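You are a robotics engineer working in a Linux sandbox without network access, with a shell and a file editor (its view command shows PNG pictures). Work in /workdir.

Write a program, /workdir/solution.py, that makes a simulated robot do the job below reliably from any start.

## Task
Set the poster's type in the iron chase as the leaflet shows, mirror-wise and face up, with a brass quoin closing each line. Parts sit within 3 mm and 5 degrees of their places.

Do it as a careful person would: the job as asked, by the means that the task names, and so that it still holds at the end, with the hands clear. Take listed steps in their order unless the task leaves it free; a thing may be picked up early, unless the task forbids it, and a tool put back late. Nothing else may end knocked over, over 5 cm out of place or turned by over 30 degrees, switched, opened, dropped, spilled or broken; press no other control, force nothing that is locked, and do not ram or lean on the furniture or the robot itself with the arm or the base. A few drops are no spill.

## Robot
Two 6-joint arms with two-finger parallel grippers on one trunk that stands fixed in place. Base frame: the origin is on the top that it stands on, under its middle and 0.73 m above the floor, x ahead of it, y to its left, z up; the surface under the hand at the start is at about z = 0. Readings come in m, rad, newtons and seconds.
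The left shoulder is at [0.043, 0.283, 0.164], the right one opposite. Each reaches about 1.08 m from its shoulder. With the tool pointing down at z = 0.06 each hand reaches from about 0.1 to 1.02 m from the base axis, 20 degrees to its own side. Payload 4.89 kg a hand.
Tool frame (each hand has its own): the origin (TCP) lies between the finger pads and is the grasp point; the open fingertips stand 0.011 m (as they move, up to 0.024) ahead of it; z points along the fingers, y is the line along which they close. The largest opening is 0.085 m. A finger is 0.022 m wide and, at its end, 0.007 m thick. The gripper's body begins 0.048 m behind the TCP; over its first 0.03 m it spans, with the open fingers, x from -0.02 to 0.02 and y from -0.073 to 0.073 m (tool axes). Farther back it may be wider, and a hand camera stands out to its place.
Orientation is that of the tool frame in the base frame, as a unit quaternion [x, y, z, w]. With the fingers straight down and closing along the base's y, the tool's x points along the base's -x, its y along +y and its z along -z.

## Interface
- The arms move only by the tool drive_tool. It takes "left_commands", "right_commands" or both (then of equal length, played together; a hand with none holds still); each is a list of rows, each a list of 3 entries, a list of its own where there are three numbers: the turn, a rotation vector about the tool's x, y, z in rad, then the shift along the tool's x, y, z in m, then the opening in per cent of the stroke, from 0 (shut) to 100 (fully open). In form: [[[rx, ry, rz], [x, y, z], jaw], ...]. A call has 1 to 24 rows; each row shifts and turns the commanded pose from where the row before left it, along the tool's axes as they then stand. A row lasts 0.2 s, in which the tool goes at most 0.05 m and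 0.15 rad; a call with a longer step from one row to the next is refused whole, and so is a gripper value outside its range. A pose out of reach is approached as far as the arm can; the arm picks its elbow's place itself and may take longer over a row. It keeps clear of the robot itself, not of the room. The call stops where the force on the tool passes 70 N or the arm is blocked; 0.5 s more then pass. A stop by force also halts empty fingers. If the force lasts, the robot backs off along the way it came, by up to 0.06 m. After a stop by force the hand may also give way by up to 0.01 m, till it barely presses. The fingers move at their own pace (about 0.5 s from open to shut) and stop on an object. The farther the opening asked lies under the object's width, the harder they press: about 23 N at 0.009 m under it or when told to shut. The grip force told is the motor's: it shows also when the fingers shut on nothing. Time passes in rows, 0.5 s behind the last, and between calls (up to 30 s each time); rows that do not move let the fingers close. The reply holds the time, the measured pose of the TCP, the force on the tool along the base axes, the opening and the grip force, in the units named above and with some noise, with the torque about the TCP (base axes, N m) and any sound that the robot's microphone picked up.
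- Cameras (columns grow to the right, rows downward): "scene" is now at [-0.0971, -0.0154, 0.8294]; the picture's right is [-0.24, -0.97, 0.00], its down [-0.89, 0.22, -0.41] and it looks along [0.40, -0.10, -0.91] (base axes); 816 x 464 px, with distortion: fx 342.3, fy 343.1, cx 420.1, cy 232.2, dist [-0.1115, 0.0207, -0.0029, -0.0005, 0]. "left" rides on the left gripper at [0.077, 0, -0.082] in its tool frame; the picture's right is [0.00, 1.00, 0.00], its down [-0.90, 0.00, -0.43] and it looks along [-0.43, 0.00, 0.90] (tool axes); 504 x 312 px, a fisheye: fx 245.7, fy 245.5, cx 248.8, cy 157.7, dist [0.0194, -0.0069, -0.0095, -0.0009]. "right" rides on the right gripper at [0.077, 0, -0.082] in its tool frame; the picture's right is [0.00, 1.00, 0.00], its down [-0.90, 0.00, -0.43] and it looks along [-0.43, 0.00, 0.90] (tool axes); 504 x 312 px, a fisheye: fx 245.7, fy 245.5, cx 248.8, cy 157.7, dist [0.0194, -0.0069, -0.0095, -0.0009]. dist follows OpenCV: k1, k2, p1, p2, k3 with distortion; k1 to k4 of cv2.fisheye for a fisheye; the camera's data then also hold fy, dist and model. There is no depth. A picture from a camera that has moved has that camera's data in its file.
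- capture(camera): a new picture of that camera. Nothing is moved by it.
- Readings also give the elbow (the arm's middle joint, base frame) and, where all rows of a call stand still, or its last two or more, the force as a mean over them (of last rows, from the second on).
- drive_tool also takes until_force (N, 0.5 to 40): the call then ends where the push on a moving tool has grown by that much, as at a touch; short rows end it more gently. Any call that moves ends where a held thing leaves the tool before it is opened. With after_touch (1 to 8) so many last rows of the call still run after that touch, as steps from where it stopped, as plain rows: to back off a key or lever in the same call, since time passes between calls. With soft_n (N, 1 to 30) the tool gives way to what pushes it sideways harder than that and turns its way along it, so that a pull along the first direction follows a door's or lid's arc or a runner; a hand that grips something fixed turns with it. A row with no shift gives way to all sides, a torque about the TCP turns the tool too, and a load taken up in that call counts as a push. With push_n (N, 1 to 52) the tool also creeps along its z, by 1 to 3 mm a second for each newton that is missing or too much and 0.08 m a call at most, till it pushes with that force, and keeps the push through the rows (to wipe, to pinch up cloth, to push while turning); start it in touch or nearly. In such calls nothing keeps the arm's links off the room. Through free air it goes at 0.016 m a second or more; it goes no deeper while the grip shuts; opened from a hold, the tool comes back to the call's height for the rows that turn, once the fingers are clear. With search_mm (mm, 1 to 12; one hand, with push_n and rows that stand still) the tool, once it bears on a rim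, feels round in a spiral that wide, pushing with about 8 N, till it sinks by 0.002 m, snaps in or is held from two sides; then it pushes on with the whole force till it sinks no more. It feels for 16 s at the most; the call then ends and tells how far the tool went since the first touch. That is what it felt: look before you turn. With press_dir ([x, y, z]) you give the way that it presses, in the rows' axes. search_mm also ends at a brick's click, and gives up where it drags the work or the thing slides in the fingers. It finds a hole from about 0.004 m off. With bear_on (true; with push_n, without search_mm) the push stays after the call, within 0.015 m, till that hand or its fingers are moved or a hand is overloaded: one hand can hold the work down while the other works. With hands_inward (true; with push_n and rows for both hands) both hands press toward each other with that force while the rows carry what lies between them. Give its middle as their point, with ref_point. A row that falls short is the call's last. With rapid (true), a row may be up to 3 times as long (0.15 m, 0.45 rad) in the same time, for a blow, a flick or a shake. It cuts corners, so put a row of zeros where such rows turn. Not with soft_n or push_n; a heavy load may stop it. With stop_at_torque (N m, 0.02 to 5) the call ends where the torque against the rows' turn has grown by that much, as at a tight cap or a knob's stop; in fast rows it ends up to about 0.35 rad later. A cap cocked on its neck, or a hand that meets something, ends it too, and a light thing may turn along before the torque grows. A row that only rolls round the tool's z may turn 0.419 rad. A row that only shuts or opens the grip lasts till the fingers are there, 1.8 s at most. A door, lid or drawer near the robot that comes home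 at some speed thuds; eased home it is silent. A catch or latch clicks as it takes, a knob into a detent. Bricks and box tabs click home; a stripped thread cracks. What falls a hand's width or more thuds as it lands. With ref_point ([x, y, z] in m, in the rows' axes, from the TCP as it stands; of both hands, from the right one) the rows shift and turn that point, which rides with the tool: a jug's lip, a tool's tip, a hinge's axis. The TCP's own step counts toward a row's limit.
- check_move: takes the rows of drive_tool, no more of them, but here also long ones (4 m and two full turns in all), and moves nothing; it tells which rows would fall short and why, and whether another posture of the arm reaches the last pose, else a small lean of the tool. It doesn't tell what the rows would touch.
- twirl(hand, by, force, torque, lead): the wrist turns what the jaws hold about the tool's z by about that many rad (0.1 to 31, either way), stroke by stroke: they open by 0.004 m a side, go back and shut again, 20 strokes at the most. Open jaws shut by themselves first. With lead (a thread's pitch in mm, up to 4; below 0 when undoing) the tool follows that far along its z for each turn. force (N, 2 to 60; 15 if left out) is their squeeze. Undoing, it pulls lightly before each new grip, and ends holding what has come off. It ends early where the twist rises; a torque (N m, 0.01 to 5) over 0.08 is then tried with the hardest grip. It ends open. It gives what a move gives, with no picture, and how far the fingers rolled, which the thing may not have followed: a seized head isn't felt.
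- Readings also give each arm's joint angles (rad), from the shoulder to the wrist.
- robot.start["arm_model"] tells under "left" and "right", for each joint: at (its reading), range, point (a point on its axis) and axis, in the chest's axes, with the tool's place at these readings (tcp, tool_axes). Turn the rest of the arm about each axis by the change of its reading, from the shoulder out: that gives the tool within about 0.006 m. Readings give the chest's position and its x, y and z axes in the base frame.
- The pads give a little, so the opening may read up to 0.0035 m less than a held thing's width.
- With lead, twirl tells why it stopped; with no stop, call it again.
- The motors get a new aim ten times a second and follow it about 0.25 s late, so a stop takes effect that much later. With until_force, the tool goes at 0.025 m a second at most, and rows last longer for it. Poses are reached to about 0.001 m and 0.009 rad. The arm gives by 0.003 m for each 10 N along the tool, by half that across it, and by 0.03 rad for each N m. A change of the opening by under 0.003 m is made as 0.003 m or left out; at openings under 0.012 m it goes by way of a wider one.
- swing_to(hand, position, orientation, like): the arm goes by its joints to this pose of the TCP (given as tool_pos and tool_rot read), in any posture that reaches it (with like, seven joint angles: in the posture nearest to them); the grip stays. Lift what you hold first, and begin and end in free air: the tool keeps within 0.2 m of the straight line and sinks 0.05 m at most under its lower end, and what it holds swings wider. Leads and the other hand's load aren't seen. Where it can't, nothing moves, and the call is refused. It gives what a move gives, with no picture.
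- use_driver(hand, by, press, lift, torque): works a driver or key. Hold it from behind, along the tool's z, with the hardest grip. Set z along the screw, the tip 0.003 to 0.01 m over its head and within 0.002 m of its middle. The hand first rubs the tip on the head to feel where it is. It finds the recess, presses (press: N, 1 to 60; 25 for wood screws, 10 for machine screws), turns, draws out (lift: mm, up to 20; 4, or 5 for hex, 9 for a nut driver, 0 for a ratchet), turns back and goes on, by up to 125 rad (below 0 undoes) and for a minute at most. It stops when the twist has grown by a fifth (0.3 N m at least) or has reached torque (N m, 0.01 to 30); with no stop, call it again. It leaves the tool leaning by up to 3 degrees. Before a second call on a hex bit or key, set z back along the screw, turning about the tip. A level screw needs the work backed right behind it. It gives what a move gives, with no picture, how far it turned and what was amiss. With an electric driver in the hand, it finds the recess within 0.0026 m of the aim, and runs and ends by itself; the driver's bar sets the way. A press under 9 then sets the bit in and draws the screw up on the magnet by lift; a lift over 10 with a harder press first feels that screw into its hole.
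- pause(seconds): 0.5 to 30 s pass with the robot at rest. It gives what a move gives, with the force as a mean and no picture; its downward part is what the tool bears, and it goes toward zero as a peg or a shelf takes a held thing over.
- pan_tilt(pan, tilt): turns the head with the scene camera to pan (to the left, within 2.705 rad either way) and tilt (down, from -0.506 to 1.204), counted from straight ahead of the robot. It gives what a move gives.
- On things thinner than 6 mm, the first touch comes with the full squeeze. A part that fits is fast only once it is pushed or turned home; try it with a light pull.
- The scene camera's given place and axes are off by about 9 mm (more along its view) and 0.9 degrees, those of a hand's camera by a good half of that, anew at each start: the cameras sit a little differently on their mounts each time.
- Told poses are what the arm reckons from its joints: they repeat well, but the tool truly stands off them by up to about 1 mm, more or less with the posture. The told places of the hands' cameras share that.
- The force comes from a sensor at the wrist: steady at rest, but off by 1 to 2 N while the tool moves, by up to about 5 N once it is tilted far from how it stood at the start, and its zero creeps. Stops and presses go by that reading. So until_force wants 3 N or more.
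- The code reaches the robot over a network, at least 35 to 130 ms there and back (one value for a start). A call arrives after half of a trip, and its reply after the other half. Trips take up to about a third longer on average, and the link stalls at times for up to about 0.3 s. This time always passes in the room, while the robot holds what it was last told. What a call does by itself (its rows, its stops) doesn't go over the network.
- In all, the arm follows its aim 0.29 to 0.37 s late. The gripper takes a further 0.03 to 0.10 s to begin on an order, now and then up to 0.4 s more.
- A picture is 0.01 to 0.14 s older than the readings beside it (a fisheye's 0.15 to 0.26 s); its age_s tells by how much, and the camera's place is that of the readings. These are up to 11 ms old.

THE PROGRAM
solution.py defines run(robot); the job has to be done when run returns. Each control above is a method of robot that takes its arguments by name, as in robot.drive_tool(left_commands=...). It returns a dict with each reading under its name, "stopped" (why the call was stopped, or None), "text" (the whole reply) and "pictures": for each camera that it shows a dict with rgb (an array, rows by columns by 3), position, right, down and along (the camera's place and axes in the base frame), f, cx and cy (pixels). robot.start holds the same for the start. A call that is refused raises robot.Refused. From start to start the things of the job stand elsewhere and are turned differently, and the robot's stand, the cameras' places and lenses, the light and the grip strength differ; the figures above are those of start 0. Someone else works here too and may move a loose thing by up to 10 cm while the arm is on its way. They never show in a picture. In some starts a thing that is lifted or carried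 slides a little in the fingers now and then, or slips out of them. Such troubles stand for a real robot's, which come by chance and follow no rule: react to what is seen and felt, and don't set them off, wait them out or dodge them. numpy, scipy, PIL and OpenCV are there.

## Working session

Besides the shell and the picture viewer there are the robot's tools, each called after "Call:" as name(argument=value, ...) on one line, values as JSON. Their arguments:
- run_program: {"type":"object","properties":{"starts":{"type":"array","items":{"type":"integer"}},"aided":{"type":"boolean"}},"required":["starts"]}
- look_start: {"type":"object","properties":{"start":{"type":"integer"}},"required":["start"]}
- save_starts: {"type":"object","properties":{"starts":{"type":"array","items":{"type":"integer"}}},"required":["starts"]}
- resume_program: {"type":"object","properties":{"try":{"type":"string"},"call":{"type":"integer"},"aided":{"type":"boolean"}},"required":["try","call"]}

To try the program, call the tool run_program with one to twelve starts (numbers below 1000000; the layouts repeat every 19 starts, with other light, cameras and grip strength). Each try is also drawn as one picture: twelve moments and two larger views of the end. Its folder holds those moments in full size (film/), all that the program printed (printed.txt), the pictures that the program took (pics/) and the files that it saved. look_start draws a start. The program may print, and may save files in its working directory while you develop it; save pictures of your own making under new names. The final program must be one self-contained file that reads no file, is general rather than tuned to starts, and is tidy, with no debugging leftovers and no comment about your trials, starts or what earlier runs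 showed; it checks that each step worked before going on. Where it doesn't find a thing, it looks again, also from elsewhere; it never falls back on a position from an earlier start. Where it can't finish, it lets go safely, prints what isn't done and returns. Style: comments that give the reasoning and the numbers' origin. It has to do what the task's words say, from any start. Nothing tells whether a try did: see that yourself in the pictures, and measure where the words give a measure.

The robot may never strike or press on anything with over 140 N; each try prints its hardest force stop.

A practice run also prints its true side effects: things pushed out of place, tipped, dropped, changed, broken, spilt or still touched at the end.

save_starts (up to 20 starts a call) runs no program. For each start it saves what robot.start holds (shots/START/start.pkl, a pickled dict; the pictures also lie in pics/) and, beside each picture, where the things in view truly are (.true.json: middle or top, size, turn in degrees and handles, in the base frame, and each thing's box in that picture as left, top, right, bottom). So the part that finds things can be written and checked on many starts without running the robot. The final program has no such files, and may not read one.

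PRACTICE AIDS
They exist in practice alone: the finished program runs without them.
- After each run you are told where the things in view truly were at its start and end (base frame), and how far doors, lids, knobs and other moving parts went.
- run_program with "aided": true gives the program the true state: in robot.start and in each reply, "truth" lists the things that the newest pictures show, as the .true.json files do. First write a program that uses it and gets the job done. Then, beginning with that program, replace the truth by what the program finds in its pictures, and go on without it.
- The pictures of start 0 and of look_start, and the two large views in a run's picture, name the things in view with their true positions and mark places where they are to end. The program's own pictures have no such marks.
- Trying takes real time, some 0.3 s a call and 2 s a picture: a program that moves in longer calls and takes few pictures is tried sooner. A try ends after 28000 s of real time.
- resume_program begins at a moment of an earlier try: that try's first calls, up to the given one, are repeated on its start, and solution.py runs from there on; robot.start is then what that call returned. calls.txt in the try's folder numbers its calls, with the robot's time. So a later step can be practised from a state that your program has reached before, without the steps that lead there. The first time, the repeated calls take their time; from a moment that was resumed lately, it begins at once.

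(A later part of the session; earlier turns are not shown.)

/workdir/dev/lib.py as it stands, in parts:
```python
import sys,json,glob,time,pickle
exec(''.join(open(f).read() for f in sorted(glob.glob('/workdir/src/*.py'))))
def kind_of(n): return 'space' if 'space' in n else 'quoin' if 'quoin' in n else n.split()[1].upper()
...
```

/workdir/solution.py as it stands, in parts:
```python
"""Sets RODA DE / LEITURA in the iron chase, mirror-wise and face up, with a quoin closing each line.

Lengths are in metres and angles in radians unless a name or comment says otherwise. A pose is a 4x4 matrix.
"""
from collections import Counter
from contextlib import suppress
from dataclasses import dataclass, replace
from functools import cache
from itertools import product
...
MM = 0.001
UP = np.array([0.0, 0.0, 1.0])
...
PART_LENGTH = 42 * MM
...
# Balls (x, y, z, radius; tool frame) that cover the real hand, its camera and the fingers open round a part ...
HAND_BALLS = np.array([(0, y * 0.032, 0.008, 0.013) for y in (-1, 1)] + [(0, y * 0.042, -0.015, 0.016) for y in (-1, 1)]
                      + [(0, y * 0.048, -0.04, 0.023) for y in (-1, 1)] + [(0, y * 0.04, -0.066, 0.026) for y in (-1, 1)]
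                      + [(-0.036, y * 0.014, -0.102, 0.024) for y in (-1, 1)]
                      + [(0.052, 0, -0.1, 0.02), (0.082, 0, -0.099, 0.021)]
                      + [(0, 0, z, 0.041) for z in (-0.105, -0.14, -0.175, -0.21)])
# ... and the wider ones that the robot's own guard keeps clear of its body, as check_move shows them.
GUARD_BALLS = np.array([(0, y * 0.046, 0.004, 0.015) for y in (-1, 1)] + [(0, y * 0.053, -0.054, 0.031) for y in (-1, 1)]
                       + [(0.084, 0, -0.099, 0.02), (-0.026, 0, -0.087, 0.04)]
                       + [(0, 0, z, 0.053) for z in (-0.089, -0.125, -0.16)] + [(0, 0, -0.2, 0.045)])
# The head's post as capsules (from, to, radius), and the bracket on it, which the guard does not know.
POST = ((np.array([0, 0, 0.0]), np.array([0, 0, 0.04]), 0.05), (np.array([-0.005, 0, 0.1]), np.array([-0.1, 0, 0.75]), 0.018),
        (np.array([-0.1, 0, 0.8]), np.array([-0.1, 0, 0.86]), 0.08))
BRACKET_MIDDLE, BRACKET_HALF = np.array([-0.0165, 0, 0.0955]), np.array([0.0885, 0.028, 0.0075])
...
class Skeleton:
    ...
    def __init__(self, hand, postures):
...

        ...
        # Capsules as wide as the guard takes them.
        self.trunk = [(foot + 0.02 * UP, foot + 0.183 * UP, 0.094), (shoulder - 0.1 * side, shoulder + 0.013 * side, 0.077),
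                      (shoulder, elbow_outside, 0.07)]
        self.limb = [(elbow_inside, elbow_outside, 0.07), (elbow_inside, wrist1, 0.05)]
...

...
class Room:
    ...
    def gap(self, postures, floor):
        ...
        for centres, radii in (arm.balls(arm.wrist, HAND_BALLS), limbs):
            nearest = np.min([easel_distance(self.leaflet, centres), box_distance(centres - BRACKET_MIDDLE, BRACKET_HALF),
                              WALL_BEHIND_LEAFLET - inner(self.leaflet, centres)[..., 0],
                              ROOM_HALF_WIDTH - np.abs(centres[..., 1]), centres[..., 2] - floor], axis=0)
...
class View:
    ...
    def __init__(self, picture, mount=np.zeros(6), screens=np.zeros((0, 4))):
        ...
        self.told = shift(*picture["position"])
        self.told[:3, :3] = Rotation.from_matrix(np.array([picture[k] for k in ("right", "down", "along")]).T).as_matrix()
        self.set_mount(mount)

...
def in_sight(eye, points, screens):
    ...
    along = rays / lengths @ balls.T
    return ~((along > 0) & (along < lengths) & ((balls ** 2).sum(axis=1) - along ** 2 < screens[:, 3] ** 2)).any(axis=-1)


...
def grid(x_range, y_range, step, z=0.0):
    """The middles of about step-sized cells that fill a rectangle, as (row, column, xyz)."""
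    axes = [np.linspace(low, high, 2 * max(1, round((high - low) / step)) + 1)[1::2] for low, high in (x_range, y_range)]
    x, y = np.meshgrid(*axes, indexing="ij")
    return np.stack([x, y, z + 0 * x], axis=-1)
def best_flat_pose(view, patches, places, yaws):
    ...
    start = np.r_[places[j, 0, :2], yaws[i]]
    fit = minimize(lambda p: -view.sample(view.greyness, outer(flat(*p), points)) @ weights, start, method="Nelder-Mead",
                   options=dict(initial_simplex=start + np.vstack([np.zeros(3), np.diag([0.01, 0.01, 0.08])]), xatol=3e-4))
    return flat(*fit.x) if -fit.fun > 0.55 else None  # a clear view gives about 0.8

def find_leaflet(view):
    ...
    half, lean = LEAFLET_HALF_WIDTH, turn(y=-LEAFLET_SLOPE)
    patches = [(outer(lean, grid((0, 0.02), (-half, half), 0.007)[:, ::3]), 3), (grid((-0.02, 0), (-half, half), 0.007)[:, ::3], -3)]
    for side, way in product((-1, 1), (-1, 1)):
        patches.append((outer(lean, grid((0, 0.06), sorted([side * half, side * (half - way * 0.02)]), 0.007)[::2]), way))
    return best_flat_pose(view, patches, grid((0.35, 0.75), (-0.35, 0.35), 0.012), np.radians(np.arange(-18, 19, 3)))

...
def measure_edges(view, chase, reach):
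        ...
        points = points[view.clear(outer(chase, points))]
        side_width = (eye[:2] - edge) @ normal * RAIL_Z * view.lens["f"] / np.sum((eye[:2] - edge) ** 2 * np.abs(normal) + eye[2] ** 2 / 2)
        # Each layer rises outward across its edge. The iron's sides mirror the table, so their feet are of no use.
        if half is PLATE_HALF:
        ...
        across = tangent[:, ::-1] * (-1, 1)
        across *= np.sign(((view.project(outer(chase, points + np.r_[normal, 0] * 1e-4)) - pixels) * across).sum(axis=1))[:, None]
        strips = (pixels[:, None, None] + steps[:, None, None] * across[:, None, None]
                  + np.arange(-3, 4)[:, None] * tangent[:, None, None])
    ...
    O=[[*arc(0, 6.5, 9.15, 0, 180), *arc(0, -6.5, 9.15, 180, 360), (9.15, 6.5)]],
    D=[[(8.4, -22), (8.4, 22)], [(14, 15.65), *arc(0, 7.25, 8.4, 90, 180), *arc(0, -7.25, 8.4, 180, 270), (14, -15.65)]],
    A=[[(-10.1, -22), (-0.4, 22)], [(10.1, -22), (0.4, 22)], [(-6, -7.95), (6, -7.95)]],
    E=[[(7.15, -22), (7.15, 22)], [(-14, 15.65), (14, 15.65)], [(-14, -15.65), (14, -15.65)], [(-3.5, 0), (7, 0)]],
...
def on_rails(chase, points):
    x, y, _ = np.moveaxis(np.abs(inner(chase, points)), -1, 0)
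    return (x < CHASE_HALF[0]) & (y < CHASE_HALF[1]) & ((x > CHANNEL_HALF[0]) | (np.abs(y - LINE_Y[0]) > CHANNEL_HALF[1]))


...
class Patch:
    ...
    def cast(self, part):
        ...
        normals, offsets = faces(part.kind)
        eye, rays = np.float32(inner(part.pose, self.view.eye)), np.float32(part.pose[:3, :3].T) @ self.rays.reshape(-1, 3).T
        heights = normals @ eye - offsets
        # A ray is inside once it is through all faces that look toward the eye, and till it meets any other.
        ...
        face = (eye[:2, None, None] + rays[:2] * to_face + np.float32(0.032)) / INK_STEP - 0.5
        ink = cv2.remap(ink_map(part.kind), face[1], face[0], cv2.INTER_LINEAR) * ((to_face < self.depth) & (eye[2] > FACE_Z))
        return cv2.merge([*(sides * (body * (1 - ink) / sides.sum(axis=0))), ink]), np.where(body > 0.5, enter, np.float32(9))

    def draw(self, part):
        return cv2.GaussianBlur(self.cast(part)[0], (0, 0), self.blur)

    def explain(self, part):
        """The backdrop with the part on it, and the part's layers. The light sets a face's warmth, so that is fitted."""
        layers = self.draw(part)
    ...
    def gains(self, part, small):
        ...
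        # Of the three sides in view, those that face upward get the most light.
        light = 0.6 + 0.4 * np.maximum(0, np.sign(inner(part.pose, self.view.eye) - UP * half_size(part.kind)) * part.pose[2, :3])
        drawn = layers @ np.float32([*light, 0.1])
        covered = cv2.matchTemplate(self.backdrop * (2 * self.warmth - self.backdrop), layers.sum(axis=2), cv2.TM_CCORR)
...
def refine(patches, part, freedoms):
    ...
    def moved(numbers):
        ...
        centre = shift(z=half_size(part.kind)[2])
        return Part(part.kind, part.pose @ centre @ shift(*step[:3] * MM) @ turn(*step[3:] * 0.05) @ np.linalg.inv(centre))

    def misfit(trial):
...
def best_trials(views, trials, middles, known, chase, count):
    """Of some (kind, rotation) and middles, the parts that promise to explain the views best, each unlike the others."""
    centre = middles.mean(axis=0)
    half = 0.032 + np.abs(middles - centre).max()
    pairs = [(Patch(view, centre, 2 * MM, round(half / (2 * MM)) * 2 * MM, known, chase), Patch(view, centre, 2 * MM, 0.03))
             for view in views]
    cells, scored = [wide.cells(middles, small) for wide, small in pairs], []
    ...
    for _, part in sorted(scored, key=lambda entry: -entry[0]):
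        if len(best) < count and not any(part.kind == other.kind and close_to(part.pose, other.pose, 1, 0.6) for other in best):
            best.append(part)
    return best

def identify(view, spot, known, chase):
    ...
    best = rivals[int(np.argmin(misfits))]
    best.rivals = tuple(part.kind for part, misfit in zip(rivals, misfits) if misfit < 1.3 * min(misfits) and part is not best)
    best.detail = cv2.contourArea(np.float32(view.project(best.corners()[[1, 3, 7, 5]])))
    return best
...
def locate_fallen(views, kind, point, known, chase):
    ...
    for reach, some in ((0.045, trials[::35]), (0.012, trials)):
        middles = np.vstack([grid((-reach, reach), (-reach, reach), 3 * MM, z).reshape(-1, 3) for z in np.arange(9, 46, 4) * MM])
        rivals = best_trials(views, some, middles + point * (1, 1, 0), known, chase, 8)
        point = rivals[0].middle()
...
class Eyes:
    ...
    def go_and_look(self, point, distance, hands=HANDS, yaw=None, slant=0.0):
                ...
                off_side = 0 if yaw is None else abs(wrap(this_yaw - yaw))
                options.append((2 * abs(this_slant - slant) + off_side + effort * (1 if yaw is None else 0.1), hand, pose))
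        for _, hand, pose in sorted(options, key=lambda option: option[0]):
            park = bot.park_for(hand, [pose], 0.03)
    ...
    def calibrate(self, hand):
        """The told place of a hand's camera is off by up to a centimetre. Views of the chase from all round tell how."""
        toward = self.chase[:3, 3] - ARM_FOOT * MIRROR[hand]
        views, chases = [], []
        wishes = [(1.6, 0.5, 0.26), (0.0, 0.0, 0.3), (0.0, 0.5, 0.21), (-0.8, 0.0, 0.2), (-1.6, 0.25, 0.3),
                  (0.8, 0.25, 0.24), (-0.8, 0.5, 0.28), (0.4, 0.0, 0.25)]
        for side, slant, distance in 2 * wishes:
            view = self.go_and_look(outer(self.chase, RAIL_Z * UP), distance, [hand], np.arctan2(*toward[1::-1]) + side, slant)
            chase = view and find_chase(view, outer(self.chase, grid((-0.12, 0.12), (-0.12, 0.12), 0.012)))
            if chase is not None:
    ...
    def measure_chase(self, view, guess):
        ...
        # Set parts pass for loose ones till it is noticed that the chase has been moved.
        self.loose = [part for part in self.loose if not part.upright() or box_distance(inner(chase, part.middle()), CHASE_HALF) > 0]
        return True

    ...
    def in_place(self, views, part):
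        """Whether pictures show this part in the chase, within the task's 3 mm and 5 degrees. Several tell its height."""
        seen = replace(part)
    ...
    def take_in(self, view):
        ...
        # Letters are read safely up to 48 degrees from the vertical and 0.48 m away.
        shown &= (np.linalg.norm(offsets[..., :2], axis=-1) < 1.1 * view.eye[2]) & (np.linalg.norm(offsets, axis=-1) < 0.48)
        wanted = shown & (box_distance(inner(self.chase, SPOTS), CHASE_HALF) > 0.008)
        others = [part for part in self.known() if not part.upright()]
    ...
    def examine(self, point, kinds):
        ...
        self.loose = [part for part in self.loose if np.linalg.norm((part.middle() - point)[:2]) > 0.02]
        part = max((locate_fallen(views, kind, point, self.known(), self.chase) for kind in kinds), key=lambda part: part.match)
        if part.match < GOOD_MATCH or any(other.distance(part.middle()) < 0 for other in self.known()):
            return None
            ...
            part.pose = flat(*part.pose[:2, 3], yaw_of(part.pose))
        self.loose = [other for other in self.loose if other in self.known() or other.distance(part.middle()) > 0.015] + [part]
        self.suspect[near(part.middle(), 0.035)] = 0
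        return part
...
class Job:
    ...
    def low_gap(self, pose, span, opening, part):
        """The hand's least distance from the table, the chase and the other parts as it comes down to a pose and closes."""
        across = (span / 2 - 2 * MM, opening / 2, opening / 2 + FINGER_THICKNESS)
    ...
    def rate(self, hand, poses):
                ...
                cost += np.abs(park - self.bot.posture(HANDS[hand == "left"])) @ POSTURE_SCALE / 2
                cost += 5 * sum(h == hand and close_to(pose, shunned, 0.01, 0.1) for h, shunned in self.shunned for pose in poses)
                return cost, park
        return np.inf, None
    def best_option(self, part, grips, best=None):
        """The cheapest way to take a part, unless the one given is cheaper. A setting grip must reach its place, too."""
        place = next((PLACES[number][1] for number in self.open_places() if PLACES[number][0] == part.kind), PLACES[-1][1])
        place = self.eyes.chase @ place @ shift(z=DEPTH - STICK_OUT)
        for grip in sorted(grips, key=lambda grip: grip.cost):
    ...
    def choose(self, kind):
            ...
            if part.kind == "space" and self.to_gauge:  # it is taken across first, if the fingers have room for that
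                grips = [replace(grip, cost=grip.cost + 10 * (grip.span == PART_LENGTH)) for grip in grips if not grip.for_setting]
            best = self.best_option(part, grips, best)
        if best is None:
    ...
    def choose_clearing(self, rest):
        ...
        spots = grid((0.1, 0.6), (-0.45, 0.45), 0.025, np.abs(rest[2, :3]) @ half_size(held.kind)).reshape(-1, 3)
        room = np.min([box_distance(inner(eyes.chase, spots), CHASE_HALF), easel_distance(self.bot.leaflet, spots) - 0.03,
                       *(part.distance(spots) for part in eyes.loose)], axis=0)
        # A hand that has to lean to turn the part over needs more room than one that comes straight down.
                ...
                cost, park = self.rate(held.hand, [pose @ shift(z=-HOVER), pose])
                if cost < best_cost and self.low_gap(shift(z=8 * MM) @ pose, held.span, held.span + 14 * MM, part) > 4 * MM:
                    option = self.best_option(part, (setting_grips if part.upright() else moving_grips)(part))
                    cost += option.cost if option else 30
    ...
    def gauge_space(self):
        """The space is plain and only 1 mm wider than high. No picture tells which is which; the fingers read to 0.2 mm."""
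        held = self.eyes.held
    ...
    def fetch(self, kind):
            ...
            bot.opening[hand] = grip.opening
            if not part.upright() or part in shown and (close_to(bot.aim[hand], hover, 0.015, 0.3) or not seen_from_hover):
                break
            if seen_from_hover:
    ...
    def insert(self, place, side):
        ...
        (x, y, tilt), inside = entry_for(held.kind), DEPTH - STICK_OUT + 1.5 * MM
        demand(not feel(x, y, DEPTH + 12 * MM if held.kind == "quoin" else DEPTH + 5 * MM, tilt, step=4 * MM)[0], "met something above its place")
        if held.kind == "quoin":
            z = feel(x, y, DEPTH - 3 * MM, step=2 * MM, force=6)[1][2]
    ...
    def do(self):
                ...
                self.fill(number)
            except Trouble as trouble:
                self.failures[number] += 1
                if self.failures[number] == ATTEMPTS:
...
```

```bash
cd /workdir && cp solution.py /tmp/before.py && cp -r src /tmp/src_before && cat > /tmp/tidy.py <<'EOF'
import glob
def sub(a,b):
    hits=[f for f in sorted(glob.glob('/workdir/src/*.py')) if a in open(f).read()]
    assert len(hits)==1,(a,hits)
    s=open(hits[0]).read(); assert s.count(a)==1,(a,s.count(a)); open(hits[0],'w').write(s.replace(a,b))

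sub('''"""Sets RODA DE / LEITURA in the iron chase, mirror-wise and face up, with a quoin closing each line.

''','''"""Sets RODA DE / LEITURA in the iron chase, mirror-wise and face up, with a quoin closing each line.

The head's camera finds the chase and the leaflet, and views of the chase then show how each hand's camera is truly
mounted. The parts are read and located by drawing them into the hands' pictures. Each is taken by its ends, felt
into its channel and against the line, and checked in a picture. One that lies badly is first put down elsewhere,
and one that gets away is looked for and turned face up again.

''')
sub('''HAND_BALLS = np.array([(0, y * 0.032, 0.008, 0.013) for y in (-1, 1)] + [(0, y * 0.042, -0.015, 0.016) for y in (-1, 1)]
                      + [(0, y * 0.048, -0.04, 0.023) for y in (-1, 1)] + [(0, y * 0.04, -0.066, 0.026) for y in (-1, 1)]
''','''HAND_BALLS = np.array([(0, y * 0.032, 0.008, 0.013) for y in (-1, 1)]
                      + [(0, y * 0.042, -0.015, 0.016) for y in (-1, 1)]
                      + [(0, y * 0.048, -0.04, 0.023) for y in (-1, 1)]
                      + [(0, y * 0.04, -0.066, 0.026) for y in (-1, 1)]
''')
sub('''GUARD_BALLS = np.array([(0, y * 0.046, 0.004, 0.015) for y in (-1, 1)] + [(0, y * 0.053, -0.054, 0.031) for y in (-1, 1)]
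''','''GUARD_BALLS = np.array([(0, y * 0.046, 0.004, 0.015) for y in (-1, 1)]
                       + [(0, y * 0.053, -0.054, 0.031) for y in (-1, 1)]
''')
sub('''0.04]), 0.05), (np.array([-0.005''','''0.04]), 0.05),
        (np.array([-0.005''')
sub('''foot + 0.183 * UP, 0.094), (shoulder - 0.1 * side, shoulder + 0.013 * side, 0.077),
                      (shoulder, elbow_outside, 0.07)]''','''foot + 0.183 * UP, 0.094),
                      (shoulder - 0.1 * side, shoulder + 0.013 * side, 0.077), (shoulder, elbow_outside, 0.07)]''')
sub('''easel_distance(self.leaflet, centres), box_distance(centres - BRACKET''','''easel_distance(self.leaflet, centres),
                              box_distance(centres - BRACKET''')
sub('''        self.told[:3, :3] = Rotation.from_matrix(np.array([picture[k] for k in ("right", "down", "along")]).T).as_matrix()
''','''        axes = np.array([picture[name] for name in ("right", "down", "along")]).T
        self.told[:3, :3] = Rotation.from_matrix(axes).as_matrix()
''')
sub('''    return ~((along > 0) & (along < lengths) & ((balls ** 2).sum(axis=1) - along ** 2 < screens[:, 3] ** 2)).any(axis=-1)
''','''    pierced = (balls ** 2).sum(axis=1) - along ** 2 < screens[:, 3] ** 2
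    return ~(pierced & (along > 0) & (along < lengths)).any(axis=-1)
''')
sub('''+ 1)[1::2] for low, high in (x_range, y_range)]''','''+ 1)[1::2]
            for low, high in (x_range, y_range)]''')
sub('''    fit = minimize(lambda p: -view.sample(view.greyness, outer(flat(*p), points)) @ weights, start, method="Nelder-Mead",
                   options=dict(initial_simplex=start + np.vstack([np.zeros(3), np.diag([0.01, 0.01, 0.08])]), xatol=3e-4))
''','''    simplex = start + np.vstack([np.zeros(3), np.diag([0.01, 0.01, 0.08])])
    fit = minimize(lambda p: -view.sample(view.greyness, outer(flat(*p), points)) @ weights, start,
                   method="Nelder-Mead", options=dict(initial_simplex=simplex, xatol=3e-4))
''')
sub('''[:, ::3]), 3), (grid((-0.02, 0)''','''[:, ::3]), 3),
               (grid((-0.02, 0)''')
sub('''        patches.append((outer(lean, grid((0, 0.06), sorted([side * half, side * (half - way * 0.02)]), 0.007)[::2]), way))
''','''        strip = grid((0, 0.06), sorted([side * half, side * (half - way * 0.02)]), 0.007)[::2]
        patches.append((outer(lean, strip), way))
''')
sub('''        side_width = (eye[:2] - edge) @ normal * RAIL_Z * view.lens["f"] / np.sum((eye[:2] - edge) ** 2 * np.abs(normal) + eye[2] ** 2 / 2)
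''','''        outside = (eye[:2] - edge) @ normal
        side_width = view.lens["f"] * RAIL_Z * outside / (outside ** 2 + eye[2] ** 2)  # in pixels, below this edge
''')
sub('''        across *= np.sign(((view.project(outer(chase, points + np.r_[normal, 0] * 1e-4)) - pixels) * across).sum(axis=1))[:, None]
''','''        outward = view.project(outer(chase, points + np.r_[normal, 0] * 1e-4)) - pixels
        across *= np.sign((outward * across).sum(axis=1))[:, None]
''')
sub('''    D=[[(8.4, -22), (8.4, 22)], [(14,''','''    D=[[(8.4, -22), (8.4, 22)],
       [(14,''')
sub('''    return (x < CHASE_HALF[0]) & (y < CHASE_HALF[1]) & ((x > CHANNEL_HALF[0]) | (np.abs(y - LINE_Y[0]) > CHANNEL_HALF[1]))
''','''    beside_channels = (x > CHANNEL_HALF[0]) | (np.abs(y - LINE_Y[0]) > CHANNEL_HALF[1])
    return (x < CHASE_HALF[0]) & (y < CHASE_HALF[1]) & beside_channels
''')
sub('''        eye, rays = np.float32(inner(part.pose, self.view.eye)), np.float32(part.pose[:3, :3].T) @ self.rays.reshape(-1, 3).T
''','''        eye = np.float32(inner(part.pose, self.view.eye))
        rays = np.float32(part.pose[:3, :3].T) @ self.rays.reshape(-1, 3).T
''')
sub('''        ink = cv2.remap(ink_map(part.kind), face[1], face[0], cv2.INTER_LINEAR) * ((to_face < self.depth) & (eye[2] > FACE_Z))
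        return cv2.merge([*(sides * (body * (1 - ink) / sides.sum(axis=0))), ink]), np.where(body > 0.5, enter, np.float32(9))
''','''        ink = cv2.remap(ink_map(part.kind), face[1], face[0], cv2.INTER_LINEAR)
        ink *= (to_face < self.depth) & (eye[2] > FACE_Z)
        layers = cv2.merge([*(sides * (body * (1 - ink) / sides.sum(axis=0))), ink])
        return layers, np.where(body > 0.5, enter, np.float32(9))
''')
sub('''"""The backdrop with the part on it, and the part's layers. The light sets a face's warmth, so that is fitted."""''',
    '''"""The backdrop with the part on it, and the part's layers. Each face's warmth is fitted: light sets it."""''')
sub('''        light = 0.6 + 0.4 * np.maximum(0, np.sign(inner(part.pose, self.view.eye) - UP * half_size(part.kind)) * part.pose[2, :3])
''','''        in_view = np.sign(inner(part.pose, self.view.eye) - UP * half_size(part.kind))
        light = 0.6 + 0.4 * np.maximum(0, in_view * part.pose[2, :3])
''')
sub('''        return Part(part.kind, part.pose @ centre @ shift(*step[:3] * MM) @ turn(*step[3:] * 0.05) @ np.linalg.inv(centre))
''','''        move = shift(*step[:3] * MM) @ turn(*step[3:] * 0.05)
        return Part(part.kind, part.pose @ centre @ move @ np.linalg.inv(centre))
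''')
sub('''"""Of some (kind, rotation) and middles, the parts that promise to explain the views best, each unlike the others."""''',
    '''"""Of some (kind, rotation) and middles, the parts that promise to explain the views best, no two alike."""''')
sub('''known, chase), Patch(view, centre, 2 * MM, 0.03))
             for view in views]''','''known, chase),
              Patch(view, centre, 2 * MM, 0.03)) for view in views]''')
sub('''        if len(best) < count and not any(part.kind == other.kind and close_to(part.pose, other.pose, 1, 0.6) for other in best):
''','''        if len(best) < count and not any(part.kind == other.kind and close_to(part.pose, other.pose, 1, 0.6)
                                         for other in best):
''')
sub('''in zip(rivals, misfits) if misfit < 1.3''','''in zip(rivals, misfits)
                        if misfit < 1.3''')
sub('''3 * MM, z).reshape(-1, 3) for z in np.arange(9, 46, 4) * MM])''','''3 * MM, z).reshape(-1, 3)
                             for z in np.arange(9, 46, 4) * MM])''')
sub('''                options.append((2 * abs(this_slant - slant) + off_side + effort * (1 if yaw is None else 0.1), hand, pose))
''','''                cost = 2 * abs(this_slant - slant) + off_side + effort * (1 if yaw is None else 0.1)
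                options.append((cost, hand, pose))
''')
sub('''"""The told place of a hand's camera is off by up to a centimetre. Views of the chase from all round tell how."""''',
    '''"""A hand camera's told place is off by up to a centimetre. Views of the chase from all round tell how."""''')
sub('''            view = self.go_and_look(outer(self.chase, RAIL_Z * UP), distance, [hand], np.arctan2(*toward[1::-1]) + side, slant)
''','''            view = self.go_and_look(outer(self.chase, RAIL_Z * UP), distance, [hand], bearing + side, slant)
''')
sub('''        toward = self.chase[:3, 3] - ARM_FOOT * MIRROR[hand]
        views, chases = [], []
''','''        toward = self.chase[:3, 3] - ARM_FOOT * MIRROR[hand]
        bearing, views, chases = np.arctan2(toward[1], toward[0]), [], []
''')
sub('''        self.loose = [part for part in self.loose if not part.upright() or box_distance(inner(chase''','''        self.loose = [part for part in self.loose
                      if not part.upright() or box_distance(inner(chase''')
sub('''"""Whether pictures show this part in the chase, within the task's 3 mm and 5 degrees. Several tell its height."""''',
    '''"""Whether pictures show this part in the chase, within the task's 3 mm and 5 degrees. Two tell height."""''')
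sub('''        shown &= (np.linalg.norm(offsets[..., :2], axis=-1) < 1.1 * view.eye[2]) & (np.linalg.norm(offsets, axis=-1) < 0.48)
''','''        shown &= np.linalg.norm(offsets[..., :2], axis=-1) < 1.1 * view.eye[2]
        shown &= np.linalg.norm(offsets, axis=-1) < 0.48
''')
sub('''self.chase) for kind in kinds), key=lambda part: part.match)''','''self.chase) for kind in kinds),
                   key=lambda part: part.match)''')
sub('''        self.loose = [other for other in self.loose if other in self.known() or other.distance''','''        self.loose = [other for other in self.loose
                      if other in self.known() or other.distance''')
sub('''"""The hand's least distance from the table, the chase and the other parts as it comes down to a pose and closes."""''',
    '''"""The hand's least distance from the table, the chase and the other parts as it closes at a pose."""''')
sub('''close_to(pose, shunned, 0.01, 0.1) for h, shunned''','''close_to(pose, shunned, 0.01, 0.1)
                                for h, shunned''')
sub('''"""The cheapest way to take a part, unless the one given is cheaper. A setting grip must reach its place, too."""''',
    '''"""The cheapest way to take a part, unless the one given is cheaper. A setting grip must reach its place."""''')
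sub('''if PLACES[number][0] == part.kind), PLACES[-1][1])''','''if PLACES[number][0] == part.kind),
                     PLACES[-1][1])''')
sub('''(grip.span == PART_LENGTH)) for grip in grips''','''(grip.span == PART_LENGTH))
                         for grip in grips''')
sub('''spots), CHASE_HALF), easel_distance(self.bot.leaflet, spots) - 0.03,''','''spots), CHASE_HALF),
                       easel_distance(self.bot.leaflet, spots) - 0.03,''')
sub('''                if cost < best_cost and self.low_gap(shift(z=8 * MM) @ pose, held.span, held.span + 14 * MM, part) > 4 * MM:
''','''                if (cost < best_cost
                        and self.low_gap(shift(z=8 * MM) @ pose, held.span, held.span + 14 * MM, part) > 4 * MM):
''')
sub('''"""The space is plain and only 1 mm wider than high. No picture tells which is which; the fingers read to 0.2 mm."""''',
    '''"""The space is plain and only 1 mm wider than high. No picture tells that; the fingers read to 0.2 mm."""''')
sub('''            if not part.upright() or part in shown and (close_to(bot.aim[hand], hover, 0.015, 0.3) or not seen_from_hover):
''','''            at_hover = close_to(bot.aim[hand], hover, 0.015, 0.3)
            if not part.upright() or part in shown and (at_hover or not seen_from_hover):
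''')
sub('''        demand(not feel(x, y, DEPTH + 12 * MM if held.kind == "quoin" else DEPTH + 5 * MM, tilt, step=4 * MM)[0], "met something above its place")
''','''        above = DEPTH + (12 if held.kind == "quoin" else 5) * MM
        demand(not feel(x, y, above, tilt, step=4 * MM)[0], "met something above its place")
''')
sub('''            except Trouble as trouble:
                self.failures[number] += 1''','''            except (Trouble, bot.robot.Refused) as trouble:
                self.failures[number] += 1''')
EOF
python3 /tmp/tidy.py && sh dev/final.sh && diff <(cat /tmp/before.py) solution.py | wc -l; grep -n "toward\|side_width" solution.py; grep -n -i "note\|trial\b\|start 0\|debug\|TODO" solution.py | head -30
```

```text
unused ['_', '__init__', 'run']
undefined []
1723 lines
229
102:# The leaflet's steps, in their order. In the chase's frame the FRENTE plate lies toward -y; the first line is the
116:TAPER, TAPER_HEIGHT = 3.5 * MM, 9 * MM  # a quoin is a wedge: all four sides draw in toward its underside
118:# Each part's kind and its pose in the chase's frame, in the order of setting, with the lines packed toward +x.
261:        """Closely spaced postures from start to goal (two random trees grown toward each other), or None."""
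565:        side_width = view.lens["f"] * RAIL_Z * outside / (outside ** 2 + eye[2] ** 2)  # in pixels, below this edge
569:        elif side_width > 2.5:
571:        elif side_width < 0.7:
730:    not pull a fit toward itself.
759:        # A ray is inside once it is through all faces that look toward the eye, and till it meets any other.
1061:        toward = self.chase[:3, 3] - ARM_FOOT * MIRROR[hand]
1062:        bearing, views, chases = np.arctan2(toward[1], toward[0]), [], []
1314:    """Grips that serve to take a part from a tight spot, or to turn a tumbled one by a quarter toward face up.
1544:        """The tool's pose that has a held part so far off its place; y and the tilt count toward one wall."""
1550:        Returns toward which of the channel's walls it is tilted (+1 or -1); after a failure, the other is preferred.
616:        # The last term says that a mount is off by millimetres and hundredths of a radian, as the robot's notes do.
834:    def misfit(trial):
835:        return np.concatenate([(patch.explain(trial)[0] - patch.warmth).ravel() for patch in patches])
844:        left, trial = min(((misfit(trial), trial) for trial in trials), key=lambda pair: pair[0] @ pair[0])
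847:            now, part.pose = left, trial.pose
1112:        part = min(trials, key=lambda trial: refine([patch], trial, SLIDING))
```

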